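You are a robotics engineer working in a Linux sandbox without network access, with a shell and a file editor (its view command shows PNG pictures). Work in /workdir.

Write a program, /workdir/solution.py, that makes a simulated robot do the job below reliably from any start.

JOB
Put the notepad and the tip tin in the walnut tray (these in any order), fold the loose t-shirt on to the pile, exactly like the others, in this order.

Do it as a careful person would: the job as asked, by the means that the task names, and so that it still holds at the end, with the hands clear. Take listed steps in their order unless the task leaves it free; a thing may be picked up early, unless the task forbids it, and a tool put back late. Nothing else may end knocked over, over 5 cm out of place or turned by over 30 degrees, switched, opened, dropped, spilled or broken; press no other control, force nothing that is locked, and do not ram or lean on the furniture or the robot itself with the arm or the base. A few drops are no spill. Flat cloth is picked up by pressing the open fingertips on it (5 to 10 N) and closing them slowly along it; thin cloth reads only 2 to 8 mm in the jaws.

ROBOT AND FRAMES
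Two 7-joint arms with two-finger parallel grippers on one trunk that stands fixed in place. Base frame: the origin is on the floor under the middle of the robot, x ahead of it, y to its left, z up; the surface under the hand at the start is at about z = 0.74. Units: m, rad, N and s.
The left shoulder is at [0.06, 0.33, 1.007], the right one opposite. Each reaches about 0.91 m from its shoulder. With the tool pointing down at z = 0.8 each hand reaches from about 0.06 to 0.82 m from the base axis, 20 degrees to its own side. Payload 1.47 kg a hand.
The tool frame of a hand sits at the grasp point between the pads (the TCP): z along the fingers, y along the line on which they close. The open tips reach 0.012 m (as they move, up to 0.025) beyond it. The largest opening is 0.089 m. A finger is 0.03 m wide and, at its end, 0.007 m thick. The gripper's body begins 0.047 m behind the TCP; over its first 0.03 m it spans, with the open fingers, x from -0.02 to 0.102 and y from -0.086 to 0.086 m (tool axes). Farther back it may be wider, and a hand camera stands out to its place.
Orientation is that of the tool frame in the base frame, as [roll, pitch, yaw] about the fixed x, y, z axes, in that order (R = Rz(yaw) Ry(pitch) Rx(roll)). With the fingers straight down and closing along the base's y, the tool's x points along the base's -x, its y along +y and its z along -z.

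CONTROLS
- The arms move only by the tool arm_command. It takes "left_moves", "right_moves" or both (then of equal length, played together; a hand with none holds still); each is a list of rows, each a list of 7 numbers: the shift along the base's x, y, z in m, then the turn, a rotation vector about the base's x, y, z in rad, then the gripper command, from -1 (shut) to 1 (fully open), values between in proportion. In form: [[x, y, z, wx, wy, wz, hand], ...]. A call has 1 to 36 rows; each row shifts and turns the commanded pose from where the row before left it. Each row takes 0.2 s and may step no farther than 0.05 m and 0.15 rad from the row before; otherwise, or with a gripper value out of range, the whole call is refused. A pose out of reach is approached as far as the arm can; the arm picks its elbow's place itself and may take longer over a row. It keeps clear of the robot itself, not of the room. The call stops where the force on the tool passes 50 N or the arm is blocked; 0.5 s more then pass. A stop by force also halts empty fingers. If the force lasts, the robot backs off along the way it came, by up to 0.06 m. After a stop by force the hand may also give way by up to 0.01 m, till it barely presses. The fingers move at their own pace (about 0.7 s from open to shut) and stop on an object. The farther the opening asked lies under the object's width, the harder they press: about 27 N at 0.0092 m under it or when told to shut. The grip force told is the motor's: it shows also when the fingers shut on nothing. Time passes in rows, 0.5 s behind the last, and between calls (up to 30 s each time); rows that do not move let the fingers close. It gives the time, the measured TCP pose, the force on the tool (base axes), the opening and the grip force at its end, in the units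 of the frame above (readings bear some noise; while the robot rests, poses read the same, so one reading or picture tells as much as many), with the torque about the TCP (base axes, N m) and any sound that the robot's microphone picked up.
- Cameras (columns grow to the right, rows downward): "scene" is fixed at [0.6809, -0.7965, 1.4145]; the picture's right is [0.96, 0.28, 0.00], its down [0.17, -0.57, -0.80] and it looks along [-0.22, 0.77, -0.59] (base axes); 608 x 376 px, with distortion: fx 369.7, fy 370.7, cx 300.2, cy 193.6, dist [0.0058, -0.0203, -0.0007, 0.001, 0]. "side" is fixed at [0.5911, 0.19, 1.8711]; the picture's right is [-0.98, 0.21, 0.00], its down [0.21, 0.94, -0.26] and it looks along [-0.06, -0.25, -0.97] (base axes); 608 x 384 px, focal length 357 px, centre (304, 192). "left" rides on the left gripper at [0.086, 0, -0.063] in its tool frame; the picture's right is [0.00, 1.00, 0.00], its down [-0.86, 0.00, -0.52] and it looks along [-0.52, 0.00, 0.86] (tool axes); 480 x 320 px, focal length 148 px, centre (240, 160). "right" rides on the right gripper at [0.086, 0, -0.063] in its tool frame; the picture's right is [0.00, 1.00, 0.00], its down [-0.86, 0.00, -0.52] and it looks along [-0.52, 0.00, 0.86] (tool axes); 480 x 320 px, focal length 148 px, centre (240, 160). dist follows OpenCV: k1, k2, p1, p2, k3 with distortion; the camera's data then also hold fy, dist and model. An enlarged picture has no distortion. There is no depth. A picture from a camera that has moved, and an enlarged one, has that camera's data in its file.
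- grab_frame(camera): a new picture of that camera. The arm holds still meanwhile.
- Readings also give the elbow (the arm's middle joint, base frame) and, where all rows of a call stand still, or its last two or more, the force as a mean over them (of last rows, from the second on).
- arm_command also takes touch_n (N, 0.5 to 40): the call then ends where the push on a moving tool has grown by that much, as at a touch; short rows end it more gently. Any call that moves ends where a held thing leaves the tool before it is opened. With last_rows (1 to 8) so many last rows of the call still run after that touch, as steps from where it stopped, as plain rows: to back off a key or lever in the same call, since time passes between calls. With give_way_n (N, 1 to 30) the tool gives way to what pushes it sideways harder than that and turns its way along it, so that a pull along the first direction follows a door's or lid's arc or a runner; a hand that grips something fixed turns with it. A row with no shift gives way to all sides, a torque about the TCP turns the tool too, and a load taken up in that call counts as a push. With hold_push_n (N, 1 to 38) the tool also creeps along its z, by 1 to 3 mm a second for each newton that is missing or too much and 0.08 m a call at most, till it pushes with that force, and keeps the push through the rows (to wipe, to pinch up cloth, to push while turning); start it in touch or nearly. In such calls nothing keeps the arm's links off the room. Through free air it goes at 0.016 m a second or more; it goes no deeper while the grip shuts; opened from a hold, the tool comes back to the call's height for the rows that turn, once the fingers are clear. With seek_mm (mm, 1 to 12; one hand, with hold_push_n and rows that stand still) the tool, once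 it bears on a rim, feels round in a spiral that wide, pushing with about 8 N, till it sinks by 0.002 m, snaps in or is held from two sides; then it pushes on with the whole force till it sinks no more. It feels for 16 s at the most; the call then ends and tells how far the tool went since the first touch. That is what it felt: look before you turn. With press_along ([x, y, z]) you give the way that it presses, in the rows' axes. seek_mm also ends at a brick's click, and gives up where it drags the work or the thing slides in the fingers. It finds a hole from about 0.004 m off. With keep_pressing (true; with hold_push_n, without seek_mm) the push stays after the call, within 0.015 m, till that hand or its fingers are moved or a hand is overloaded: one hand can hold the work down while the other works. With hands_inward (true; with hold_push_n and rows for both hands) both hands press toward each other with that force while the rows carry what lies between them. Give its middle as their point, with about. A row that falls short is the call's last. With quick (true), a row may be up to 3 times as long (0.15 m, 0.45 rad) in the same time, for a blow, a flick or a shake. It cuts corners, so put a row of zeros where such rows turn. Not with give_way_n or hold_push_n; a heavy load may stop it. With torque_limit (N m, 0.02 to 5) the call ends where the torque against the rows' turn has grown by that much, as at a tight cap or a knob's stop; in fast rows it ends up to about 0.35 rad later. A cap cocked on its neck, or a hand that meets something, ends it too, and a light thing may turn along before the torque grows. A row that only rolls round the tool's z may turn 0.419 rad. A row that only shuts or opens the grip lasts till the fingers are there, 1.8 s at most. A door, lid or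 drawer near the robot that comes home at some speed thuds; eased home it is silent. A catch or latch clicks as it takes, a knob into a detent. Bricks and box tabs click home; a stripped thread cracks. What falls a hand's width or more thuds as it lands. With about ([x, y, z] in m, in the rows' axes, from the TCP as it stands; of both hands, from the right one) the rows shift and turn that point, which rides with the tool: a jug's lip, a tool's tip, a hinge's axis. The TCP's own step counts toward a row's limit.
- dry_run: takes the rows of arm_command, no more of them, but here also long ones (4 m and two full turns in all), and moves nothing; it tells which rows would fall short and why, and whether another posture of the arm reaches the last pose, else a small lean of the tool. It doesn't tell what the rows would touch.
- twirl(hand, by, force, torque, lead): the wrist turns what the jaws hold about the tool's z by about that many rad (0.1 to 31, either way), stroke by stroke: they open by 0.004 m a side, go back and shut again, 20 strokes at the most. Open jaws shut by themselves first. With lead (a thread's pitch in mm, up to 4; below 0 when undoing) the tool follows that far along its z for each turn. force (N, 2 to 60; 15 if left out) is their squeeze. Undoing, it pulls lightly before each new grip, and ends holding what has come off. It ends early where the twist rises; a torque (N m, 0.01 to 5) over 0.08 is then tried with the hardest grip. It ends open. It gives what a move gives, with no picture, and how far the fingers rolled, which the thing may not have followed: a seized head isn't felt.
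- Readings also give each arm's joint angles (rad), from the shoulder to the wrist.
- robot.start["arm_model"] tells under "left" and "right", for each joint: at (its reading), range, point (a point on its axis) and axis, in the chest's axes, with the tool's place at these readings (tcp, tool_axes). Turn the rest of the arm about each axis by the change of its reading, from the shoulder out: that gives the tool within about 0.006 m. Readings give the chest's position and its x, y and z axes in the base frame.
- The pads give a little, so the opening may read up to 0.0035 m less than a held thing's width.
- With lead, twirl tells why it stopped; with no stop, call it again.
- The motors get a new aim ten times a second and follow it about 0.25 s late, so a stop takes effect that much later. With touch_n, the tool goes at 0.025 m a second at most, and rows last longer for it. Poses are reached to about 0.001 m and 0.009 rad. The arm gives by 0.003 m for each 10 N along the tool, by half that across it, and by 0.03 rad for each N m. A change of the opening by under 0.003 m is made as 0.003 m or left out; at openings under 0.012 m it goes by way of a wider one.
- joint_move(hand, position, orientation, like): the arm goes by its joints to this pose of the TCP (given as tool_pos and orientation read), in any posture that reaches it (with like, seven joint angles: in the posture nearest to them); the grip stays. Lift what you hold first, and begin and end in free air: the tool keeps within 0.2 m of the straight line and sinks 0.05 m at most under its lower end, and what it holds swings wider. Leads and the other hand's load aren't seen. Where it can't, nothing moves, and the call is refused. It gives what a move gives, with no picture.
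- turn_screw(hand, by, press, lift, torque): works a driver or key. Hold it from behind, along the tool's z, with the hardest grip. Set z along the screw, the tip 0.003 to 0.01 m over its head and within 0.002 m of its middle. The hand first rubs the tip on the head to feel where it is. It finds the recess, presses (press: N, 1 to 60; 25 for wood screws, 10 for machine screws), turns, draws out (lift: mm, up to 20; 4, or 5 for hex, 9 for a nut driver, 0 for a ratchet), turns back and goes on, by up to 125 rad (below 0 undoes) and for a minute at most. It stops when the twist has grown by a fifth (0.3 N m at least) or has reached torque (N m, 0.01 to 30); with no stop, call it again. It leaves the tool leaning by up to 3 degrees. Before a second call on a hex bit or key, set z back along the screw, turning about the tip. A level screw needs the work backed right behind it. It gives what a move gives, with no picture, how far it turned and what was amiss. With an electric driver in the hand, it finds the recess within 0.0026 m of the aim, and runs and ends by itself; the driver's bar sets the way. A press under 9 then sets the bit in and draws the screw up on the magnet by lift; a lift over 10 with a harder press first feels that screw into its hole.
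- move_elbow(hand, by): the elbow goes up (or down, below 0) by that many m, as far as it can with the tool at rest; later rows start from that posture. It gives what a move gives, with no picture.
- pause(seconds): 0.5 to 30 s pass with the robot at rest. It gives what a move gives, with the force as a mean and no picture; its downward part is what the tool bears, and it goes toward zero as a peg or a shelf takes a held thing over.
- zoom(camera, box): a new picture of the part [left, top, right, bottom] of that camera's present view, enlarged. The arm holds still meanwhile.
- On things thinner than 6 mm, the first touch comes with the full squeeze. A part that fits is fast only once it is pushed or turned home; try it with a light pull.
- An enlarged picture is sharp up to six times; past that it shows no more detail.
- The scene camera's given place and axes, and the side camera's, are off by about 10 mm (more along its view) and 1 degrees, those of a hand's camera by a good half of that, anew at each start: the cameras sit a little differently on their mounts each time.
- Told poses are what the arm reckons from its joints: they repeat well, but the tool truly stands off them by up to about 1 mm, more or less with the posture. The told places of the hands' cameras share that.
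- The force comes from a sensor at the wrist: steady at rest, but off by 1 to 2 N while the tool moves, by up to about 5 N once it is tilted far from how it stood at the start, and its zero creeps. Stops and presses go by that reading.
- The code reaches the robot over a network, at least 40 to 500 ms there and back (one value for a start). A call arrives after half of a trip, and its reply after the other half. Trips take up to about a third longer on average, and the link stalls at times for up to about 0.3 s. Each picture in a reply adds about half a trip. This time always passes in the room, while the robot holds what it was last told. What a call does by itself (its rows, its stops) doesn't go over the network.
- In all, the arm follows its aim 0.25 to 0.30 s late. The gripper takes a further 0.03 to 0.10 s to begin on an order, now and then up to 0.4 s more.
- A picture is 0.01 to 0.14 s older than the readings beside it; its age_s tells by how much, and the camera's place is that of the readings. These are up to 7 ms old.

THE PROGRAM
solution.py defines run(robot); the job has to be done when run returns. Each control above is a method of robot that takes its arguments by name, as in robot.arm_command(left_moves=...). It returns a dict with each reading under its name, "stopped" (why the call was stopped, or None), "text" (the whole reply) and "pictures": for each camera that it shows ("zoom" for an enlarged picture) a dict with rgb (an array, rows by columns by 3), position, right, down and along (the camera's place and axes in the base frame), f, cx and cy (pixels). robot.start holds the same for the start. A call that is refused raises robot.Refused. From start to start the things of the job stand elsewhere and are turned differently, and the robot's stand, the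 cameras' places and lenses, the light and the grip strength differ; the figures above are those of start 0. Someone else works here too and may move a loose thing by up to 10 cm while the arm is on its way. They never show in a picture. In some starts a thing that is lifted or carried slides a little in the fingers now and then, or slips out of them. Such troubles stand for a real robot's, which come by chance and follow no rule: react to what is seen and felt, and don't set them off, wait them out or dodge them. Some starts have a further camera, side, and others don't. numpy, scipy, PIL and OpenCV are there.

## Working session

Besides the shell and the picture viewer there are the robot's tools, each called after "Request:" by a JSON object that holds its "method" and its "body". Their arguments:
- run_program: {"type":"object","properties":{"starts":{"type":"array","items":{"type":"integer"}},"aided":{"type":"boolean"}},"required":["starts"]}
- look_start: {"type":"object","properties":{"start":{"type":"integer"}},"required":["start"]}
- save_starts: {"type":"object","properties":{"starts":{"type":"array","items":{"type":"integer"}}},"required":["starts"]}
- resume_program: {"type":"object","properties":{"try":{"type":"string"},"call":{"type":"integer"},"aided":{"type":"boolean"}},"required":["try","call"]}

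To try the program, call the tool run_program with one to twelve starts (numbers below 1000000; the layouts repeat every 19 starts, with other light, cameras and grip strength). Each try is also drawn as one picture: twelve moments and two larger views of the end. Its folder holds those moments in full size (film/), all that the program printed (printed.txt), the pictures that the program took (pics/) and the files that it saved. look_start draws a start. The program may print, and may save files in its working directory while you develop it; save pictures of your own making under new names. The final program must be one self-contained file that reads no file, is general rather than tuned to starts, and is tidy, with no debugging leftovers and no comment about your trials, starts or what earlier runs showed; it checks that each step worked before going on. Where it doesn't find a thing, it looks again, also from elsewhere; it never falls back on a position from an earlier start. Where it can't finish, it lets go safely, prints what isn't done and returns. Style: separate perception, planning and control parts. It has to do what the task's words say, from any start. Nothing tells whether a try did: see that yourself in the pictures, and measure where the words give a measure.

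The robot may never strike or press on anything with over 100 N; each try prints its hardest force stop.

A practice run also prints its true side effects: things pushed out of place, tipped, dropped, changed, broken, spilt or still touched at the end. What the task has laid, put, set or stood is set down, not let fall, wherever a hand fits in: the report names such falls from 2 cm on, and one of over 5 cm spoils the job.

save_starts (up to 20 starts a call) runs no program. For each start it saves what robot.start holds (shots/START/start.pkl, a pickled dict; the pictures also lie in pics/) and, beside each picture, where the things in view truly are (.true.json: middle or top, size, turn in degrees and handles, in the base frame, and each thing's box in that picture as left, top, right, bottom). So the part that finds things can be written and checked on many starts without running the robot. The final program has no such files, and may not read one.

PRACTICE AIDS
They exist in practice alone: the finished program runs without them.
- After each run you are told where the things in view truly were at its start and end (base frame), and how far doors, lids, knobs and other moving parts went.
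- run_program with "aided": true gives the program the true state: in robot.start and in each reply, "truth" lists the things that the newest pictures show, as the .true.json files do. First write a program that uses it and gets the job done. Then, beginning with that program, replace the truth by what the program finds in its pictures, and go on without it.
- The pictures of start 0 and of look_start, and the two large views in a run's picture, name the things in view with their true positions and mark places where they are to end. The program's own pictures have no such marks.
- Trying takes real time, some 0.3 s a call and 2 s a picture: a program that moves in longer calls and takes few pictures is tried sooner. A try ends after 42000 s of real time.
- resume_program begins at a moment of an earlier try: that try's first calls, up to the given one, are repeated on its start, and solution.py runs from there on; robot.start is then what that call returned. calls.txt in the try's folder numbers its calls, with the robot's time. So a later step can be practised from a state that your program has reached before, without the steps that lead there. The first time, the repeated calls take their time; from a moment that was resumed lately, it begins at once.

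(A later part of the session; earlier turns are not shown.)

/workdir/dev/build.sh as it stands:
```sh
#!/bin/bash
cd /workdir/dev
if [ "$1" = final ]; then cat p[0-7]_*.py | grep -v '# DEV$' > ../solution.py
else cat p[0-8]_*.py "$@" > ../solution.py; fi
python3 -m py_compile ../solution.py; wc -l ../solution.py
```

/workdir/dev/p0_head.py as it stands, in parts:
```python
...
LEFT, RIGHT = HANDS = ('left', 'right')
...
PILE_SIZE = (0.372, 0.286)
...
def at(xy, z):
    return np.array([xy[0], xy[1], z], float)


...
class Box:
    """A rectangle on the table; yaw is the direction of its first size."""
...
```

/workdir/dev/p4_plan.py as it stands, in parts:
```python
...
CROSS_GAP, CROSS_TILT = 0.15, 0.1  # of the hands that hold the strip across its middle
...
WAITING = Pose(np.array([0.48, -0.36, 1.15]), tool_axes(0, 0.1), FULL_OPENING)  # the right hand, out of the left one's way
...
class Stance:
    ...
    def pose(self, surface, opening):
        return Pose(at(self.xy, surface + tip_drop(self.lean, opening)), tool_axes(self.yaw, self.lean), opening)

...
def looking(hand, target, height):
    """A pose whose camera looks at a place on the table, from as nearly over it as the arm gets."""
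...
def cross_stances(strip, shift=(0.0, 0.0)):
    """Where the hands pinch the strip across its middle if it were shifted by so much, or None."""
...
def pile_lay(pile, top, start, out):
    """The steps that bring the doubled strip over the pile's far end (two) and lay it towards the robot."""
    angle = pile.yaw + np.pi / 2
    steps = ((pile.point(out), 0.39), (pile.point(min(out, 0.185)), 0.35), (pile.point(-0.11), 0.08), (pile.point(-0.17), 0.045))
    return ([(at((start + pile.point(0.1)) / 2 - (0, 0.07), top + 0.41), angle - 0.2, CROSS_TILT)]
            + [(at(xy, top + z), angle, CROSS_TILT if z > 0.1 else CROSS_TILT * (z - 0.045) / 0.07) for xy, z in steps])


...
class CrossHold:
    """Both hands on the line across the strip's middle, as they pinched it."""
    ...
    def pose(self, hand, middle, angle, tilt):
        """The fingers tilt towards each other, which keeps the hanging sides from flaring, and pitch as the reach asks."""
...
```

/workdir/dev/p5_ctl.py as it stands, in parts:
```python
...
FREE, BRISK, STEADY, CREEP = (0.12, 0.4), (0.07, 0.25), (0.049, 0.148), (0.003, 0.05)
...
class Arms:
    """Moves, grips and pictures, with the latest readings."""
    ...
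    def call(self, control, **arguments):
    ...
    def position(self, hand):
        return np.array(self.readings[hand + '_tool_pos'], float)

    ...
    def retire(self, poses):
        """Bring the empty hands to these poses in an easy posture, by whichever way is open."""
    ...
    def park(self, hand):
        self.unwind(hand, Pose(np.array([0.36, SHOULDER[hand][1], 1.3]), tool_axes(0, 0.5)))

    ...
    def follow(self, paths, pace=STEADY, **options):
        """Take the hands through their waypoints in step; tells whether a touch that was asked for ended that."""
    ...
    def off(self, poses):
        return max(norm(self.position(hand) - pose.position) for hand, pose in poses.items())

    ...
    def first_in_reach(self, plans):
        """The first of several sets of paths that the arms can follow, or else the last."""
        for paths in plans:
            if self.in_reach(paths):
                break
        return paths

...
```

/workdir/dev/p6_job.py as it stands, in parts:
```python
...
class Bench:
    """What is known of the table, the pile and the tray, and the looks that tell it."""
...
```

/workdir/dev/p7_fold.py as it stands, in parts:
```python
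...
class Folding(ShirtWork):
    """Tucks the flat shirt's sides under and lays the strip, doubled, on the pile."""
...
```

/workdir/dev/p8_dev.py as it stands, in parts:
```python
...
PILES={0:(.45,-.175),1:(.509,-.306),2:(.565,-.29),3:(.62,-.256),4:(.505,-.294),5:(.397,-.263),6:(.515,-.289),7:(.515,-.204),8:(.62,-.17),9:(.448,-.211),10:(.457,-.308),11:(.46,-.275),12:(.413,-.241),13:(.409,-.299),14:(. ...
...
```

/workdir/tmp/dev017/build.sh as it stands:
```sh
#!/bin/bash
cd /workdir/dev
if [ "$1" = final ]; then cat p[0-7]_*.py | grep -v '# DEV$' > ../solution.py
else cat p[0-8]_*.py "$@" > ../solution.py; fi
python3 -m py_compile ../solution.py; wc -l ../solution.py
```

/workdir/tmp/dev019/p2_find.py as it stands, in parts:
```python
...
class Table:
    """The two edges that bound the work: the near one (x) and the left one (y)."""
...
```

```bash
cd /workdir; cat dev/p7_fold.py dev/p8_dev.py
```

```text
# ----------------------------------------------------------------------------
# The job: the shirt
# ----------------------------------------------------------------------------

FOLD_INSIDE_PINCH = 0.005
SHOULDER_HOLD = 0.19  # from the shirt's middle
LAY_Z = TABLE_Z + 0.043
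# A tuck lifts the fold's line inward till the flap hangs free, and lays it back over the flap: (inward, height).
TUCK_PATH = ((0.06, 0.175), (0.24, 0.27), (0.17, 0.135), (0.04, 0.055), (-0.015, 0.043))


class ShirtWork:
    """What spreading and folding share: the free part of the table, to the left of the pile, and the look at it."""

    def __init__(self, arms, bench):
        self.arms, self.bench = arms, bench

    @property
    def near(self):
        """The x at which the work begins: the table's edge, if that leaves the arms room."""
        return max(self.bench.table.near, 0.25)

    @property
    def beside(self):
        """The y at which the free part of the table begins."""
        return max(corner[1] for corner in self.bench.pile.corners()) - 0.005

    def see(self):
        """The cloth as seen from over the free part of the table, or None."""
        arms = self.arms
        arms.retire({LEFT: looking(LEFT, (self.near + 0.3, self.beside + 0.38), 0.6), RIGHT: WAITING})
        view = arms.look(LEFT)
        cloth = find_cloth(view, self.bench.pile)
        keep(self, 'see', view, cloth)  # DEV
        return cloth

    def let_go(self):
        """Leave the shirt to one hand, lower it to the free part of the table, and open that hand too."""
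        arms = self.arms
        shut = sorted((hand for hand in HANDS if arms.opening[hand] == 0), key=lambda hand: not arms.holding([hand]))
        for hand in shut[1:]:
            with suppress(Mishap):
                arms.release([hand], 0.06)
            with suppress(Mishap):
                arms.park(hand)
        for hand in shut[:1]:
            place, z = (self.near + 0.22, self.beside + (0.4 if hand == LEFT else 0.15)), arms.position(hand)[2]
            with suppress(Mishap):
                if z > TABLE_Z + 0.12:
                    arms.go(hand, *[carrying(hand, at(place, height), arms.yaw(hand)) for height in (max(z, 1.0), LAY_Z + 0.06)])
            with suppress(Mishap):
                arms.release([hand], 0.06)


class Spreading(ShirtWork):
    """Brings the shirt to lie flat and face up, with its hem to the left."""

    def spread(self, attempt):
        cloth = self.see()
        shirt = cloth and find_body(cloth, NEAR)
        if attempt % 3 and self.offers_side(shirt):
            yaws, towards = self.hold_side(shirt), shirt.face_up()
        else:
            yaws, towards = self.unfurl(self.take_up(cloth, attempt))
        for lays_left in range(3, -1, -1):
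            if late(1.2): raise Mishap('late')  # DEV
            self.lay_by_side(yaws, towards)
            cloth = self.see()
            shirt = cloth and find_body(cloth)
            trace_shirt(self, shirt)  # DEV
            if towards and shirt and shirt.lies_flat():
                return shirt
            shirt = cloth and find_body(cloth, NEAR)
            if not (lays_left and self.offers_side(shirt)):
                raise Mishap('it does not lie flat')
            # Laying it away from the robot turns it over, and brings its smooth side near.
            yaws = self.hold_side(shirt)
            towards = shirt.face_up() and (not towards or shirt.from_corner(shirt.corner()[0]) < 0.04)

    @staticmethod
    def offers_side(shirt):
        return shirt is not None and shirt.offers_shoulder() and shirt.from_corner(shirt.corner()[0]) < 0.12

    def take_up(self, cloth, attempt):
        """Get the shirt into the left hand; tells whether that is by its top, or else by what may be a hem corner."""
        arms, bench = self.arms, self.bench
        if cloth is None or area(cloth.mask) < 0.02:
            arms.take({LEFT: stance_at(LEFT, bench.pile.point(0.11, 0.07), ALONG_Y, most_turn=1.5)}, bench.pile_top + 0.005)
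            return True
        shirt = find_collar(cloth)
        if shirt:
            for across in (SHOULDER_HOLD, -SHOULDER_HOLD, 0.1, -0.1):
                place = shirt.shoulder(across, 0.02)
                stance = stance_at(LEFT, place, bearing(shirt.down), most_turn=1.5)
                if stance and sample(bench.free() & (depth_in(cloth.mask) > 0.01), place)[0]:
                    arms.take({LEFT: stance})
                    return True
        self.take_tip(cloth.right_end() if attempt else cloth.centre + (0, 0.3))
        return attempt % 2 == 1

    def take_tip(self, near):
        """Pinch a pointed end of the cloth near a place with the left hand."""
        bench = self.bench
        cloth = bench.search(lambda view: find_cloth(view, bench.pile, TABLE_Z + 0.008), 'it',
                             (self.near + 0.27, np.clip(near[1] - 0.2, self.beside + 0.2, 0.65)), LEFT, 0.48)
        stance = tip_to_take(cloth, bench.free(), near)
        trace('tip', near, stance)  # DEV
        self.arms.take({LEFT: stance}, opening=0.045)

    def draw_line(self):
        """Hang the shirt from the left hand, and draw it out so that its lowest end trails on the table."""
        arms, x, y = self.arms, self.near + 0.2, min(self.beside + 0.06, 0.11)
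        lift = [arms.raised(LEFT, 0.07), carrying(LEFT, (x, y + 0.2, 1.3), (arms.yaw(LEFT) + ALONG_X) / 2),
                carrying(LEFT, (x, y + 0.08, 1.62), ALONG_X), carrying(LEFT, (x, y, 1.57), ALONG_X)]
        arms.follow({LEFT: lift, RIGHT: [WAITING]}, BRISK)
        arms.go(LEFT, *[carrying(LEFT, point, ALONG_X) for point in ((x, y + 0.3, 1.37), (x, y + 0.66, 1.13))])
        arms.expect_cloth([LEFT])

    def change_ends(self):
        """Lay out what the left hand holds, and take the end that hung lowest instead."""
        arms = self.arms
        self.draw_line()
        arms.go(LEFT, carrying(LEFT, at(arms.position(LEFT), LAY_Z + 0.04), ALONG_X))
        arms.release([LEFT], 0.06)
        cloth = self.see()
        if cloth is None:
            raise Mishap('it is not to be seen')
        self.take_tip(cloth.right_end())

    def unfurl(self, by_top):
        """Get a hem corner into the left hand and that side's shoulder into the right.

        What hangs lowest from the shirt's top is a hem corner, and the other way round.
        Gives the yaws to carry at, and whether the shirt's face was up.
        """
        changes = int(by_top)
        for in_doubt in (False, True, False, True):
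            if late(1.1): raise Mishap('late')  # DEV
            for _ in range(changes):
                self.change_ends()
            shirt, by_top = self.open_out()
            if shirt:
                stance = stance_at(RIGHT, shirt.shoulder(NEAR * SHOULDER_HOLD, 0.02), bearing(shirt.down), most_turn=1.2)
                trace('shoulder', stance)  # DEV
                yaw = self.arms.take({RIGHT: stance})[RIGHT].yaw
                # Where the hem's half covers the print, the corner is pinched from the shirt's other face.
                twist = -1.2 if 0.1 < shirt.logo_share() < 0.7 else 0.6
                return {RIGHT: ALONG_X + yaw - bearing(shirt.down), LEFT: ALONG_X + twist}, shirt.face_up()
            changes = 1 if by_top or in_doubt else 2
        raise Mishap('it does not open out')

    def open_out(self):
        """Lay the shirt out between the left hand and its farthest end.

        Gives the shirt if its near shoulder then lies open, and whether the left hand is seen to be at its top.
        """
        arms, pile, free = self.arms, self.bench.pile, self.bench.free()
        self.draw_line()
        arms.go(RIGHT, looking(RIGHT, (self.near + 0.24, min(self.beside + 0.12, 0.18)), 0.45), pace=FREE)
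        view = arms.look(RIGHT)
        cloth = find_cloth(view, pile, TABLE_Z + 0.01)
        keep(self, 'line', view, cloth)  # DEV
        for _ in range(3):
            end = cloth and cloth.farthest_from(arms.position(LEFT)[:2], free)
            if end is None:
                break
            arms.take({RIGHT: stance_at(RIGHT, end, ALONG_X, most_turn=1.2)}, opening=0.055)
            end, corner = self.lay_diagonal()
            on_pile = end[1] < self.beside - 0.1
            arms.go(RIGHT, looking(RIGHT, end + (-0.22, 0.27), 0.5), pace=FREE)
            view = arms.look(RIGHT)
            cloth = find_cloth(view, pile, margin=-1 if on_pile else 0.012)
            keep(self, 'diag', view, cloth)  # DEV
            if cloth is None:
                break
            shirt = find_on_diagonal(cloth, end, corner) if on_pile else find_collar(cloth)
            if shirt: trace('left at', shirt.locate(corner), 'shoulder', shirt.shows(shoulder_part(NEAR, 0.2)), 'logo', shirt.logo_share())  # DEV
            if cloth.logo_within(0.36, corner) or shirt and shirt.from_corner(corner) > 0.4:
                return None, True
            if shirt and shirt.offers_shoulder() and shirt.from_corner(corner) < 0.13:
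                return shirt, False
            if on_pile:
                break
            free = self.bench.free() & (GRID[..., 0] < end[0] - 0.05)
        return None, False

    def lay_diagonal(self):
        """Stretch the shirt between both hands, lay it away from the robot and open the right one; gives both places."""
        arms, yaws = self.arms, dict.fromkeys(HANDS, ALONG_X)
        # The near shoulder comes to lie about 0.37 to the left of the right hand, which has to get there.
        y = min(self.beside + 0.03, np.interp(self.near, (0.25, 0.33), (0.31, 0.37)) - 0.37, self.bench.table.left - 0.92)
        z = LAY_Z + (0.015 if y > self.beside else 0.05)
        right, left = diagonal_ends(self.near, y, self.bench.tray)
        x, gap = max(right - 0.45, 0.22), min(arms.span() + 0.03, 0.68)
        lift = paths_of({RIGHT: [(x + 0.06, y + 0.03, 1.25)], LEFT: [(x + 0.06, y + 0.03 + gap, 1.25)]}, yaws, 0.07)
        arms.follow({RIGHT: [arms.raised(RIGHT, 0.04)] + lift[RIGHT], LEFT: [Pose()] + lift[LEFT]}, BRISK)
        length = arms.stretch(0.85 - gap) - 0.015
        trace('diagonal', length, y, right, left)  # DEV
        along = np.array([left - right, np.sqrt(length ** 2 - (left - right) ** 2), 0])
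        ways = (np.array([(x, y, 1.2), (far, y, z)]) for far in right - np.arange(0, 0.07, 0.015))
        arms.follow(arms.first_in_reach(paths_of({RIGHT: way, LEFT: way + along}, yaws) for way in ways))
        places = arms.position(RIGHT)[:2], arms.position(LEFT)[:2]
        arms.release([RIGHT], 0.06)
        return places

    def hold_side(self, shirt):
        """Pinch the near side at its hem corner and its shoulder; gives the yaws to carry at."""
        (corner, inward), edge = shirt.corner(), self.bench.table.near + 0.025
        places = {LEFT: corner + 0.03 * inward, RIGHT: shirt.shoulder(NEAR * SHOULDER_HOLD, 0.02)}
        stances = {hand: stance_at(hand, (max(x, edge), y), bearing(shirt.down)) for hand, (x, y) in places.items()}
        trace('hold side', stances, 'corner off', shirt.from_corner(corner))  # DEV
        return {hand: ALONG_X + half_turn(stance.yaw - bearing(shirt.down)) for hand, stance in self.arms.take(stances).items()}

    def lay_by_side(self, yaws, towards):
        """Hang the shirt by one side and draw it down on to the table, towards the robot or away from it."""
        arms, x, y = self.arms, self.near + (0.25 if towards else 0.12), self.beside + 0.1
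        gap = min(arms.span() - 0.04, 0.54)
        lift = paths_of({RIGHT: [(x, y, 1.3)], LEFT: [(x, y + gap, 1.35)]}, yaws, 0.05)
        arms.follow({hand: [arms.raised(hand, 0.04)] + lift[hand] for hand in HANDS}, BRISK)
        length = arms.stretch(0.66 - gap) - 0.012
        trace('side', length, 'towards', towards)  # DEV
        arms.follow(arms.first_in_reach(paths_of(side_lay(self.near, y, length, reach, towards), yaws)
                                        for reach in np.arange(0.895, 0.82, -0.012)))
        arms.expect_cloth(HANDS)
        arms.release(HANDS)


class Folding(ShirtWork):
    """Tucks the flat shirt's sides under and lays the strip, doubled, on the pile."""

    def fold(self, shirt):
        cloth = self.tuck(shirt, NEAR)
        shirt = cloth and find_body(cloth)
        trace_shirt(self, shirt)  # DEV
        if not (shirt and shirt.lies_flat()):
            raise Mishap('the first tuck spoilt it')
        cloth = self.tuck(shirt, FAR)
        shirt = cloth and find_collar(cloth)
        strip = shirt and Strip.of(shirt)
        if strip: trace('strip', strip.axis, strip.length, strip.sides(np.arange(0.04, 0.62, 0.08)))  # DEV
        if not (strip and strip.is_even()):
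            raise Mishap('the second tuck spoilt it')
        self.lay_on_pile(self.hold_across(self.within_reach(shirt, strip)))

    def tuck(self, shirt, side):
        """Fold one side under along the shirt's length; gives the cloth as it then lies."""
        arms, collar = self.arms, find_collar(shirt.cloth)
        folds = STRIP_WIDTH / 2 + np.array([0.007, 0.003])  # at the shoulder and the hem; the middle draws in
        if side == FAR:
            made = [run_length(shirt.cloth.mask, start, shirt.across) for start in (collar.point(0, 0.1), shirt.point(0, 0.62))]
            trace('near fold', np.array(made))  # DEV
            folds += np.clip(0.5 * (folds - made), -0.012, 0.012)
        top, bottom = side * (folds + FOLD_INSIDE_PINCH)
        places = {RIGHT: collar.shoulder(top, 0.022), LEFT: shirt.hem(bottom, 0.022)}
        stances = arms.take({hand: stance_at(hand, places[hand], bearing(shirt.down)) for hand in HANDS})
        trace('tuck', top, bottom, stances)  # DEV
        line = places[LEFT] - places[RIGHT]
        extra = arms.stretch(0.04, 1.5) - 0.006 - norm(line)
        places = {hand: places[hand] + sign * extra / 2 * unit(line) for hand, sign in ((LEFT, 1), (RIGHT, -1))}
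        inward = side * heading(bearing(line) - np.pi / 2)
        arms.follow(paths_of({hand: [at(places[hand] + s * inward, TABLE_Z + z) for s, z in TUCK_PATH] for hand in HANDS},
                             {hand: stances[hand].yaw for hand in HANDS}))
        arms.expect_cloth(HANDS)
        arms.release(HANDS)
        return self.see()

    def within_reach(self, shirt, strip):
        """Draw the strip by its shoulders towards the pile, if the right hand doesn't get to its middle."""
        arms = self.arms
        way = np.array([0.3 if strip.axis.centre[0] < 0.45 else 0.0, -1.0])
        shift = next((s for s in np.arange(0, 0.35, 0.02) if cross_stances(strip, s * way * (0.5, 1))), 0)
        trace('shift', shift)  # DEV
        if shift == 0:
            return strip
        by, z = (shift + 0.03) * way, self.bench.pile_top + 0.048
        places = {LEFT: shirt.point(-0.11, 0.05), RIGHT: shirt.point(0.11, 0.05)}
        stances = arms.take({hand: stance_at(hand, place, bearing(shirt.down) - np.pi / 2) for hand, place in places.items()})
        arms.follow(paths_of({hand: [at(place - (0, 0.01), z), at(place + by, z)] for hand, place in places.items()},
                             {hand: stances[hand].yaw for hand in HANDS}))
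        arms.release(HANDS)
        cloth = self.see()
        if cloth is None:
            raise Mishap('it is not to be seen')
        return Strip(cloth, Box(strip.axis.point(-0.28) + by * (0.5, 1), strip.axis.size, strip.axis.yaw), strip.length)

    def hold_across(self, strip):
        """Pinch the strip at both ends of the cross fold's line, through the flaps under it."""
        arms, stances = self.arms, cross_stances(strip)
        trace('cross', stances)  # DEV
        if stances is None:
            raise Mishap('its middle is out of reach')
        stances = arms.take(stances, TABLE_Z + 0.003, 0.055, TWO_LAYERS)
        return CrossHold(stances, norm(stances[LEFT].xy - stances[RIGHT].xy))

    def lay_on_pile(self, hold):
        """Lift the strip so that it hangs doubled, turn it, and lay it on the pile from the far end."""
        arms, pile, top = self.arms, self.bench.pile, self.bench.pile_top
        middle, angle = (hold.stances[LEFT].xy + hold.stances[RIGHT].xy) / 2, hold.angle
        arms.follow(hold.paths([(at(middle, TABLE_Z + 0.11), angle, 0), (at(middle - (0, 0.05), 1.05), angle + 0.1, CROSS_TILT / 2),
                                (at(middle - (0, 0.13), top + 0.41), angle + 0.5, CROSS_TILT)]))
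        hold.gap = arms.stretch(0.05, 1.5) - 0.008
        arms.expect_cloth(HANDS)
        plans = (hold.paths(pile_lay(pile, top, middle, out)) for out in np.arange(0.205, 0.12, -0.012))
        paths = arms.first_in_reach(plans)
        trace('gap', hold.gap, 'out', (paths[LEFT][1].position + paths[RIGHT][1].position) / 2 - at(pile.centre, top), paths[LEFT][1].axes[:, 2], paths[RIGHT][1].axes[:, 2])  # DEV
        arms.follow({hand: path[:2] for hand, path in paths.items()})
        arms.expect_cloth(HANDS)
        arms.follow({hand: path[2:] for hand, path in paths.items()})
        arms.release(HANDS)
        dev_after(self)  # DEV


def fold_shirt(arms, bench):
    """Tells whether the shirt lies neatly on the pile in the end."""
    spreading, folding = Spreading(arms, bench), Folding(arms, bench)
    for attempt in range(ROUNDS):
        if late(): break  # DEV
        try:
            folding.fold(spreading.spread(attempt))
            return True
        except Mishap as mishap:
            print(f't-shirt: {mishap}')
            trace('MISHAP', mishap)  # DEV
            folding.let_go()
    return False


def run(robot):
    arms = Arms(robot)
    variant(robot)  # DEV
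    undone = [f'the {TIN.name} in the tray', f'the {NOTEPAD.name} in the tray', 'the t-shirt folded on the pile']
    try:
        bench = Bench(arms)
        trace(bench.pile, bench.table)  # DEV
        stowing = Stowing(arms, bench)
        for item in (TIN, NOTEPAD):
            if stowing.stow(item):
                undone.remove(f'the {item.name} in the tray')
        bench.find_pile()
        dev_before(arms, bench)  # DEV
        if fold_shirt(arms, bench):
            undone.pop()
    except Mishap as mishap:
        print(mishap)
    print('Not done: ' + ', '.join(undone) if undone else 'Done.')




ROUNDS=6
LIMIT=4500; LAYS=2
def late(f=1): return time.time()-T0>LIMIT*f
import time, pickle
np.set_printoptions(precision=3, suppress=True, linewidth=250, legacy='1.25')
LOG = open('log.txt', 'w'); T0 = time.time(); COUNT = [0, 0]
def trace(*a):
    import re
    print('   ', re.sub(r'(\d\.\d{4})\d+', r'\1', ' '.join(map(str, a))).replace('array', '').replace('\n', ''), file=LOG, flush=True)
def trace_call(arms, control, r):
    COUNT[0] += 1
    if control in ('zoom', 'grab_frame'): return
    odd = [l[:200] for l in r['text'].split('\n') if 'reach' in l or 'sound' in l]
    st = r['stopped'] or ''
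    print(f"{COUNT[0]} [{time.time()-T0:.0f}s t={r.get('t')}]", 'touch' if 'as was asked' in st else st, *odd,
          *[f"| {np.round(arms.position(h),3).tolist()} w{arms.width(h):.4f} f{arms.readings[h+'_ft_force']} j{np.round(arms.readings[h+'_joint angles'],1).tolist()}" for h in HANDS], file=LOG, flush=True)
def truth(arms):
    return next((t for t in arms.readings.get('truth') or [] if t['name'] == 'staff t-shirt'), None)
def keep(job, tag, view, cloth):
    COUNT[1] += 1
    trace('KEEP', COUNT[1], tag, 'call', COUNT[0], truth(job.arms))
    pickle.dump(dict(tag=tag, hand=view.hand, picture=dict(view.picture), mounts=job.arms.mounts, pile=vars(job.bench.pile), table=vars(job.bench.table), truth=job.arms.readings.get('truth'), call=COUNT[0]), open(f'k{COUNT[1]:02d}_{tag}.pkl', 'wb'))
def trace_shirt(job, s):
    if s: trace('shirt', s.origin, s.frame.T, 'logo', s.logo_share(), 'flat', s.lies_flat(), 'collar %.2f far shoulder %.2f far side %.2f hem %.2f' % (s.shows(COLLAR), s.shows(shoulder_part(FAR, 0.2)), s.shows(side_part(FAR)), s.shows(HEM & (abs(ACROSS) < 0.12))))

PILES={0:(.45,-.175),1:(.509,-.306),2:(.565,-.29),3:(.62,-.256),4:(.505,-.294),5:(.397,-.263),6:(.515,-.289),7:(.515,-.204),8:(.62,-.17),9:(.448,-.211),10:(.457,-.308),11:(.46,-.275),12:(.413,-.241),13:(.409,-.299),14:(.509,.013),15:(.414,-.197),16:(.462,-.286),17:(.42,.038),18:(.504,-.234)}
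VAR={}
START={}
def variant(robot):
    global STRIP_WIDTH, CROSS_GAP, CROSS_TILT
    START.update(robot.start)
    p=[t for t in robot.start.get('truth') or [] if t['name']=='folded red t-shirt']
    if not p: return
    p=max(p,key=lambda t:t['centre'][2])
    lay=min(PILES,key=lambda k:norm(np.subtract(PILES[k],p['centre'][:2])))
    START['layout']=lay; next_variant()
def snap(job,tag):
    pics={}; truths=[]
    for cam in ('scene','side'):
        p=START['pictures'].get(cam)
        if p is None: continue
        q=np.array([at(c,0.8) for c in Box(job.bench.pile.centre,(0.46,0.42),job.bench.pile.yaw).corners()])-p['position']
        uv=np.stack([q@p['right'],q@p['down']],-1)/(q@p['along'])[:,None]*p['f']+(p['cx'],p['cy'])
        h,w=np.shape(p['rgb'])[:2]; box=[int(v) for v in np.clip(np.r_[uv.min(0),uv.max(0)],0,(w,h,w,h))]
        try: pics[cam]=dict(job.arms.call('zoom',camera=cam,box=box)['pictures']['zoom']); truths+=job.arms.readings.get('truth') or []
        except Mishap as e: trace(e)
    job.arms.readings['truth']=truths
    COUNT[1]+=1; trace('SNAP',COUNT[1],tag,'call',COUNT[0],truth(job.arms))
    pickle.dump(dict(tag=tag,pics=pics,truth=truths,pile=vars(job.bench.pile)),open(f's{COUNT[1]:02d}.pkl','wb'))
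DONE=[0]
def next_variant():
    global STRIP_WIDTH, CROSS_GAP, CROSS_TILT
    v=VAR.get(START.get('layout'))
    if v: STRIP_WIDTH, CROSS_GAP, CROSS_TILT = v[min(DONE[0],len(v)-1)]
    trace('VARIANT',START.get('layout'),STRIP_WIDTH, CROSS_GAP, CROSS_TILT)
def pile_views(job,tag):
    arms,pile=job.arms,job.bench.pile
    arms.retire({LEFT: looking(LEFT,(0.55,0.5),0.55), RIGHT: looking(RIGHT, pile.centre, 0.5)})
    keep(job,tag,arms.look(RIGHT),None)
    arms.go(RIGHT, looking(RIGHT, pile.point(0.06), 0.36), pace=FREE); keep(job,tag+'2',arms.look(RIGHT),None)
def dev_before(arms,bench):
    job=ShirtWork(arms,bench); keep(job,'before',arms.look(RIGHT),None)
def dev_after(job):
    pile_views(job,'after'); snap(job,'after')
    DONE[0]+=1; next_variant()
    if DONE[0]<LAYS: raise Mishap('forced redo')
```

```bash
cd /workdir; dev/build.sh ../tmp/air3.py
```

```text
1628 ../solution.py
```

Request:
{"method": "run_program", "body": {"starts": [0,10], "aided": true}}

```text
start 0: the program ran to its end; ended at 82 s after 35 calls; force stops 0; side effects: none; picture: runs/020_start0/film.png
truly, at the start (base frame, m): notepad middle [0.392, -0.128, 0.787], turned -78.0 degrees; walnut tray top [0.76, -0.24, 0.744], turned -90.0 degrees; tip tin middle [0.499, -0.213, 0.797], turned -92.0 degrees; staff t-shirt middle [0.502, 0.355, 0.784], its own corners (two of the hem, then the upper outer ends) [[0.535, 0.293, 0.741], [0.464, 0.491, 0.748], [0.542, 0.425, 0.741], [0.545, 0.385, 0.741]], the middle of its top edge [0.548, 0.444, 0.741], 14% lying open; folded red t-shirt middle [0.45, -0.175, 0.769], turned -91.0 degrees; folded red t-shirt middle [0.456, -0.185, 0.749], turned -94.0 degrees
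truly, at the end (base frame, m): notepad middle [0.392, -0.128, 0.787], turned -78.0 degrees; walnut tray top [0.76, -0.24, 0.744], turned -90.0 degrees; tip tin middle [0.499, -0.213, 0.797], turned -92.0 degrees; staff t-shirt middle [0.502, 0.355, 0.784], its own corners (two of the hem, then the upper outer ends) [[0.535, 0.293, 0.741], [0.464, 0.491, 0.748], [0.542, 0.425, 0.741], [0.545, 0.385, 0.741]], the middle of its top edge [0.548, 0.444, 0.741], 14% lying open; folded red t-shirt middle [0.45, -0.175, 0.769], turned -91.0 degrees; folded red t-shirt middle [0.456, -0.185, 0.749], turned -94.0 degrees

start 10: the program ran to its end; ended at 90 s after 35 calls; force stops 0; side effects: none; picture: runs/020_start10/film.png
truly, at the start (base frame, m): notepad middle [0.397, -0.263, 0.787], turned -77.0 degrees; walnut tray top [0.76, -0.39, 0.744], turned -90.0 degrees; tip tin middle [0.506, -0.344, 0.797], turned -91.0 degrees; staff t-shirt middle [0.455, 0.106, 0.784], its own corners (two of the hem, then the upper outer ends) [[0.468, 0.038, 0.741], [0.458, 0.248, 0.748], [0.514, 0.162, 0.741], [0.505, 0.123, 0.741]], the middle of its top edge [0.525, 0.178, 0.741], 14% lying open; folded red t-shirt middle [0.457, -0.308, 0.769], turned -89.0 degrees; folded red t-shirt middle [0.463, -0.316, 0.749], turned -92.0 degrees; walnut tray middle [0.76, -0.39, 0.751], turned -90.0 degrees
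truly, at the end (base frame, m): notepad middle [0.397, -0.263, 0.787], turned -77.0 degrees; walnut tray top [0.76, -0.39, 0.744], turned -90.0 degrees; tip tin middle [0.506, -0.344, 0.797], turned -91.0 degrees; staff t-shirt middle [0.455, 0.106, 0.784], its own corners (two of the hem, then the upper outer ends) [[0.468, 0.038, 0.741], [0.458, 0.248, 0.748], [0.514, 0.162, 0.741], [0.505, 0.123, 0.741]], the middle of its top edge [0.525, 0.178, 0.741], 14% lying open; folded red t-shirt middle [0.457, -0.308, 0.769], turned -89.0 degrees; folded red t-shirt middle [0.463, -0.316, 0.749], turned -92.0 degrees; walnut tray middle [0.76, -0.39, 0.751], turned -90.0 degrees
```

```bash
cd /workdir; cat runs/020_start0/air.txt | cut -c1-260; cat runs/020_start10/air.txt | cut -c1-260
```

```text
0
  see      [0.48 0.34 1.26] [ 0.4 -0.3 -0.4 -0.1  0.1] [ 0.48 -0.36  1.15] [ 0.5 -0.3 -0.4 -0.1  0. ] 
{'left': Stance(xy=array([0.516, 0.347]), yaw=0.0492036732051036, lean=0.0), 'right': Stance(xy=array([0.366, 0.34 ]), yaw=0.04920367320510355, lean=0.25)}
  hover    [0.52 0.35 0.9 ] [ 0.4  0.  -0.4  0.   0. ] [0.36 0.34 0.9 ] [ 1.2  1.1  0.1 -0.4  1.2] 
  lift     [0.52 0.3  1.05] [ 1.1 -0.1 -1.  -0.1  0.2] [0.37 0.28 1.05] [ 1.1  0.6  0.2 -0.3  1.1] 
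  lift     [0.5  0.25 1.19] [ 1.   0.1 -0.9  0.2  0.6] [0.38 0.17 1.19] [ 0.9  0.2  0.3 -0.2  0.6] 
  lay      [0.51 0.09 1.19] [ 1.2  0.3 -1.   0.4  1.7] [ 0.48 -0.06  1.19] [ 0.5 -0.1 -0.   0.3 -0.9] 
  lay      [ 0.64 -0.1   1.17] [ 1.3  0.6 -1.   0.3  2.1] [ 0.64 -0.25  1.17] [ 0.1  0.4 -0.2  0.4 -1.6] 
  lay      [ 0.63 -0.1   1.13] [ 1.2  0.7 -0.9  0.4  2. ] [ 0.64 -0.25  1.13] [ 0.1  0.4 -0.2  0.4 -1.6] 
  lay      [ 0.34 -0.1   0.9 ] [ 1.9  0.3 -0.9  0.3  2.3] [ 0.34 -0.25  0.9 ] [ 0.3 -0.6 -0.2  0.3 -1.6] 
  lay      [ 0.28 -0.1   0.9 ] [ 2.   0.2 -0.9  0.2  2.5] [ 0.28 -0.25  0.9 ] [ 0.2 -0.9 -0.1  0.2 -1.5] 
5
  see      [0.48 0.26 1.26] [-0.4 -0.2  0.5  0.1  0.1] [ 0.48 -0.36  1.15] [ 0.4 -0.3 -0.4 -0.1  0. ] 
{'left': Stance(xy=array([0.516, 0.259]), yaw=0.04920367320510349, lean=0.0), 'right': Stance(xy=array([0.366, 0.252]), yaw=0.04920367320510355, lean=0.25)}
  hover    [0.52 0.26 0.9 ] [-0.4  0.1  0.5 -0.   0.2] [0.37 0.25 0.9 ] [ 1.   0.6  0.2 -0.4  1.3] 
  lift     [0.51 0.22 1.05] [-0.3  0.   0.6  0.   0.4] [0.37 0.19 1.05] [ 1.   0.3  0.2 -0.3  1.1] 
  lift     [0.51 0.16 1.19] [-0.2  0.2  0.6 -0.   1. ] [0.38 0.09 1.19] [ 0.8 -0.1  0.2 -0.1  0.4] 
  lay      [ 0.48 -0.    1.19] [ 0.2  0.4  0.7 -0.1  2.1] [ 0.45 -0.15  1.19] [ 0.7 -0.3 -0.3  0.2 -1. ] 
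  lay      [ 0.59 -0.19  1.17] [ 0.7  0.6  0.4 -0.9  2.7] [ 0.59 -0.34  1.17] [ 0.3  0.3 -0.7  0.6 -1.8] 
  lay      [ 0.58 -0.19  1.13] [ 0.6  0.6  0.5 -0.9  2.7] [ 0.58 -0.34  1.13] [ 0.4  0.3 -0.7  0.5 -1.8] 
  lay      [ 0.29 -0.19  0.9 ] [ 0.5  0.5  0.7 -0.3  2.9] [ 0.29 -0.34  0.9 ] [ 0.2 -0.9 -0.5 -0.1 -1.7] 
  lay      [ 0.23 -0.19  0.9 ] [ 0.6  0.4  0.8 -0.3  3.1] [ 0.23 -0.34  0.9 ] [ 0.1 -1.2 -0.4 -0.2 -1.6] 
17
  see      [0.48 0.56 1.26] [-0.5 -0.  -0.1  0.1 -0.5] [ 0.48 -0.36  1.15] [ 0.4 -0.3 -0.4 -0.1  0. ] 
{'left': Stance(xy=array([0.516, 0.364]), yaw=0.04920367320510362, lean=0.0), 'right': Stance(xy=array([0.366, 0.357]), yaw=0.14920367320510364, lean=0.35)}
  hover    [0.52 0.36 0.9 ] [-0.2  0.   0.2 -0.  -0. ] [0.36 0.36 0.9 ] [ 1.2  1.1  0.2 -0.5  1.2] 
  lift     [0.51 0.32 1.05] [ 1.3 -0.2 -1.2 -0.1  0.3] [0.37 0.3  1.05] [ 1.1  0.7  0.2 -0.5  1.1] 
  lift     [0.51 0.27 1.19] [ 1.2  0.2 -1.3  0.3  0.5] [0.38 0.19 1.19] [ 0.9  0.2  0.3 -0.3  0.5] 
  lay      [0.5  0.2  1.19] [ 1.7  0.1 -1.6  0.2  1.5] [0.46 0.06 1.19] [ 0.5  0.1  0.1  0.3 -0.9] 
  lay      [0.61 0.11 1.17] [ 1.1  0.5 -1.2  0.6  1.7] [ 0.61 -0.04  1.17] [ 0.3  0.4  0.   0.4 -1.3] 
  lay      [0.61 0.11 1.13] [ 0.9  0.6 -1.1  0.7  1.7] [ 0.6  -0.04  1.13] [ 0.3  0.4  0.   0.4 -1.3] 
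  lay      [0.31 0.11 0.9 ] [ 2.7  0.8 -2.1  0.8  1.6] [ 0.31 -0.04  0.9 ] [ 0.5 -0.3  0.2  0.7 -1.4] 
  lay      [0.25 0.11 0.9 ] [ 2.9  1.1 -2.1  0.9  1.7] [ 0.25 -0.04  0.9 ] [ 0.6 -0.5  0.3  0.6 -1.3] 
10
  see      [0.48 0.21 1.26] [-0.3 -0.2  0.5  0.   0.2] [ 0.48 -0.36  1.15] [ 0.4 -0.3 -0.4 -0.1  0. ] 
{'left': Stance(xy=array([0.516, 0.214]), yaw=0.04920367320510352, lean=0.0), 'right': Stance(xy=array([0.366, 0.207]), yaw=0.04920367320510355, lean=0.25)}
  hover    [0.52 0.21 0.9 ] [-0.3  0.1  0.5 -0.   0.3] [0.37 0.21 0.9 ] [ 1.   0.5  0.2 -0.4  1.3] 
  lift     [0.51 0.17 1.05] [-0.2  0.   0.6 -0.   0.5] [0.37 0.15 1.05] [ 0.9  0.2  0.2 -0.3  1.1] 
  lift     [0.51 0.12 1.19] [-0.   0.3  0.6 -0.1  1.1] [0.38 0.04 1.19] [ 0.8 -0.2  0.1 -0.1  0.4] 
  lay      [ 0.51 -0.05  1.19] [ 0.3  0.4  0.6 -0.2  2.2] [ 0.48 -0.19  1.19] [ 0.7 -0.2 -0.5  0.2 -1.1] 
  lay      [ 0.65 -0.23  1.17] [ 0.8  0.7  0.2 -1.1  2.8] [ 0.65 -0.38  1.17] [ 0.2  0.4 -0.7  0.7 -2. ] 
  lay      [ 0.64 -0.23  1.13] [ 0.8  0.8  0.2 -1.2  2.9] [ 0.64 -0.38  1.13] [ 0.2  0.5 -0.8  0.7 -2. ] 
  lay      [ 0.35 -0.23  0.9 ] [ 0.6  0.7  0.6 -0.4  2.9] [ 0.35 -0.38  0.9 ] [ 0.3 -0.6 -0.7 -0.1 -1.8] 
  lay      [ 0.29 -0.23  0.9 ] [ 0.7  0.6  0.6 -0.4  3. ] [ 0.29 -0.38  0.9 ] [ 0.2 -0.8 -0.6 -0.2 -1.7] 
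7
  see      [0.51 0.31 1.26] [-0.5 -0.2  0.5  0.1 -0. ] [ 0.48 -0.36  1.15] [ 0.5 -0.3 -0.4 -0.1  0. ] 
{'left': Stance(xy=array([0.546, 0.318]), yaw=0.04920367320510355, lean=0.0), 'right': Stance(xy=array([0.396, 0.311]), yaw=0.04920367320510355, lean=0.25)}
  hover    [0.55 0.32 0.9 ] [-0.5  0.1  0.6 -0.1  0.1] [0.4  0.31 0.9 ] [ 1.1  1.   0.1 -0.3  1.2] 
  lift     [0.54 0.28 1.05] [-0.8  0.1  1.  -0.1  0.3] [0.4  0.25 1.05] [ 1.   0.6  0.1 -0.3  1.1] 
  lift     [0.54 0.22 1.19] [-0.5  0.3  0.9 -0.2  0.9] [0.41 0.14 1.19] [ 0.8  0.2  0.2 -0.2  0.5] 
  lay      [0.56 0.06 1.19] [-0.   0.4  0.8 -0.3  2. ] [ 0.53 -0.09  1.19] [ 0.4  0.1 -0.1  0.3 -1. ] 
  lay      [ 0.7  -0.13  1.17] [ 0.5  0.7  0.5 -1.1  2.7] [ 0.7  -0.28  1.17] [ 0.1  0.5 -0.2  0.5 -1.7] 
  lay      [ 0.7  -0.13  1.13] [ 0.4  0.7  0.5 -1.1  2.7] [ 0.7  -0.28  1.13] [ 0.   0.5 -0.2  0.4 -1.7] 
  lay      [ 0.4  -0.13  0.9 ] [ 0.2  0.5  0.9 -0.4  2.8] [ 0.4  -0.28  0.9 ] [ 0.2 -0.3 -0.2  0.3 -1.8] 
  lay      [ 0.34 -0.13  0.9 ] [ 0.2  0.4  0.9 -0.4  2.9] [ 0.34 -0.28  0.9 ] [ 0.1 -0.6 -0.1  0.2 -1.7] 
3
  see      [0.6  0.26 1.26] [ 0.   0.2  0.1 -0.1  0.1] [ 0.48 -0.36  1.15] [ 0.5 -0.3 -0.4 -0.1  0. ] 
{'left': Stance(xy=array([0.646, 0.266]), yaw=0.04920367320510352, lean=0.0), 'right': Stance(xy=array([0.496, 0.259]), yaw=0.04920367320510355, lean=0.25)}
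  hover    [0.65 0.27 0.9 ] [ 0.1  0.5 -0.   0.   0.2] [0.5  0.26 0.9 ] [ 1.   1.   0.  -0.2  1. ] 
  lift     [0.64 0.22 1.05] [-0.   0.5  0.3 -0.1  0.4] [0.5  0.2  1.05] [ 0.9  0.6  0.  -0.2  0.8] 
  lift     [0.63 0.17 1.19] [-0.1  0.4  0.3  0.2  0.7] [0.51 0.09 1.19] [ 0.7  0.3  0.1 -0.1  0.3] 
  lay      [0.66 0.01 1.19] [ 0.4  0.4  0.2 -0.2  1.9] [ 0.63 -0.14  1.19] [ 0.2  0.3  0.   0.3 -1.2] 
  lay      [ 0.8  -0.17  1.17] [ 0.7  1.2 -0.8 -0.5  2.9] [ 0.81 -0.33  1.17] [-0.1  0.6  0.1  0.5 -1.9] OFF 0.018
  lay      [ 0.8  -0.17  1.15] [ 0.7  1.3 -0.7 -0.1  2.4] [ 0.8  -0.33  1.13] [-0.1  0.6  0.   0.4 -1.9] OFF 0.023
  lay      [ 0.51 -0.18  0.9 ] [ 1.   0.8 -0.3  0.3  2.3] [ 0.51 -0.33  0.9 ] [-0.1  0.   0.   0.4 -1.9] 
  lay      [ 0.45 -0.18  0.9 ] [ 1.2  0.7 -0.3  0.2  2.4] [ 0.45 -0.33  0.9 ] [-0.1 -0.2  0.   0.3 -1.9] 
```

```bash
cd /workdir; cat > tmp/air4.py <<'EOF'
def run(robot):
    arms=Arms(robot); out=open('air.txt','w')
    for h in (RIGHT,LEFT): arms.park(h)
    def J(name,r=''): print(f'  {name:8}',*[f"{arms.position(h).round(2)} {np.round(arms.readings[h+'_joint angles'],1)[[0,1,2,4,6]]}" for h in HANDS],r,file=out,flush=True)
    def step(name,paths,pace=STEADY,show=True):
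        for k in range(max(map(len,paths.values()))):
            p={h:[v[min(k,len(v)-1)]] for h,v in paths.items()}
            for q in p.values(): q[0].position[2]=max(q[0].position[2],0.9)
            try:
                arms.follow(p,pace); off=arms.off({h:q[0] for h,q in p.items()})
                if show: J(name,'OFF %.3f'%off if off>0.004 else '')
            except Mishap as e: J(name,e); return
    class S:
        length=0.685
        def sides(s,x): return (0.13,),(0.13,)
    sel=[(0,.23,0),(5,.18,1),(17,.18,0),(17,.18,1)] if robot.start['left_tool_pos'][0]>0.42 and robot.start['left_tool_pos'][0]<0.43 else [(10,.23,1),(7,.28,1),(3,.38,1),(13,.18,0)]
    for lay,near,elbow in sel:
        b=Bench.__new__(Bench); b.arms=arms; b.pile_top=0.78; b.pile=Box(np.array(PILES[lay]),PILE_SIZE,0); b.table=Table(near,PILES[lay][1]+1.1)
        f=Folding(arms,b); print(lay,file=out)
        arms.retire({LEFT: looking(LEFT, (f.near + 0.3, f.beside + 0.38), 0.6), RIGHT: WAITING})
        s=S(); s.axis=Box(np.array([f.near+0.175,min(f.beside+0.70,0.68)]),(0.68,0.286),1.62)
        st=cross_stances(s)
        if not st: continue
        step('hover',{h:[q.pose(0.875,0.055)] for h,q in st.items()},FREE)
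        hold=CrossHold(st,0.15); pile,top=b.pile,b.pile_top
        middle, angle = (hold.stances[LEFT].xy + hold.stances[RIGHT].xy) / 2, hold.angle
        dx=max(0,0.51-middle[0])
        step('lift',hold.paths([(at(middle + (dx, -0.05), 1.05), angle + 0.1, CROSS_TILT / 2),(at(middle + (dx, -0.13), top + 0.41), angle + 0.5, CROSS_TILT)]))
        paths=arms.first_in_reach(hold.paths(pile_lay(pile, top, middle+(dx,0), o)) for o in np.arange(0.205, 0.12, -0.012))
        step('over',{h:p[:2] for h,p in paths.items()})
        if elbow:
            for h in HANDS:
                t=arms.readings['t']; e=arms.readings[h+'_elbow']
                try: r=arms.call('move_elbow',hand=h,by=0.1); J('elbow',f"{e} {r[h+'_elbow']} dt {r['t']-t:.1f}")
                except Mishap as e: J('elbow',e)
        step('lay',{h:p[2:] for h,p in paths.items()})
EOF
dev/build.sh ../tmp/air4.py
```

```text
1638 ../solution.py
```

Request:
{"method": "run_program", "body": {"starts": [0,10], "aided": true}}

```text
start 0: the program ran to its end; ended at 115 s after 54 calls; force stops 0; side effects: none; picture: runs/021_start0/film.png
truly, at the start (base frame, m): notepad middle [0.392, -0.128, 0.787], turned -78.0 degrees; walnut tray top [0.76, -0.24, 0.744], turned -90.0 degrees; tip tin middle [0.499, -0.213, 0.797], turned -92.0 degrees; staff t-shirt middle [0.502, 0.355, 0.784], its own corners (two of the hem, then the upper outer ends) [[0.535, 0.293, 0.741], [0.464, 0.491, 0.748], [0.542, 0.425, 0.741], [0.545, 0.385, 0.741]], the middle of its top edge [0.548, 0.444, 0.741], 14% lying open; folded red t-shirt middle [0.45, -0.175, 0.769], turned -91.0 degrees; folded red t-shirt middle [0.456, -0.185, 0.749], turned -94.0 degrees
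truly, at the end (base frame, m): notepad middle [0.392, -0.128, 0.787], turned -78.0 degrees; walnut tray top [0.76, -0.24, 0.744], turned -90.0 degrees; tip tin middle [0.499, -0.213, 0.797], turned -92.0 degrees; staff t-shirt middle [0.502, 0.355, 0.784], its own corners (two of the hem, then the upper outer ends) [[0.535, 0.293, 0.741], [0.464, 0.491, 0.748], [0.542, 0.425, 0.741], [0.545, 0.385, 0.741]], the middle of its top edge [0.548, 0.444, 0.741], 14% lying open; folded red t-shirt middle [0.45, -0.175, 0.769], turned -91.0 degrees; folded red t-shirt middle [0.456, -0.185, 0.749], turned -94.0 degrees

start 10: the program ran to its end; ended at 125 s after 60 calls; force stops 0; side effects: none; picture: runs/021_start10/film.png
truly, at the start (base frame, m): notepad middle [0.397, -0.263, 0.787], turned -77.0 degrees; walnut tray top [0.76, -0.39, 0.744], turned -90.0 degrees; tip tin middle [0.506, -0.344, 0.797], turned -91.0 degrees; staff t-shirt middle [0.455, 0.106, 0.784], its own corners (two of the hem, then the upper outer ends) [[0.468, 0.038, 0.741], [0.458, 0.248, 0.748], [0.514, 0.162, 0.741], [0.505, 0.123, 0.741]], the middle of its top edge [0.525, 0.178, 0.741], 14% lying open; folded red t-shirt middle [0.457, -0.308, 0.769], turned -89.0 degrees; folded red t-shirt middle [0.463, -0.316, 0.749], turned -92.0 degrees; walnut tray middle [0.76, -0.39, 0.751], turned -90.0 degrees
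truly, at the end (base frame, m): notepad middle [0.397, -0.263, 0.787], turned -77.0 degrees; walnut tray top [0.76, -0.39, 0.744], turned -90.0 degrees; tip tin middle [0.506, -0.344, 0.797], turned -91.0 degrees; staff t-shirt middle [0.455, 0.106, 0.784], its own corners (two of the hem, then the upper outer ends) [[0.468, 0.038, 0.741], [0.458, 0.248, 0.748], [0.514, 0.162, 0.741], [0.505, 0.123, 0.741]], the middle of its top edge [0.525, 0.178, 0.741], 14% lying open; folded red t-shirt middle [0.457, -0.308, 0.769], turned -89.0 degrees; folded red t-shirt middle [0.463, -0.316, 0.749], turned -92.0 degrees
```

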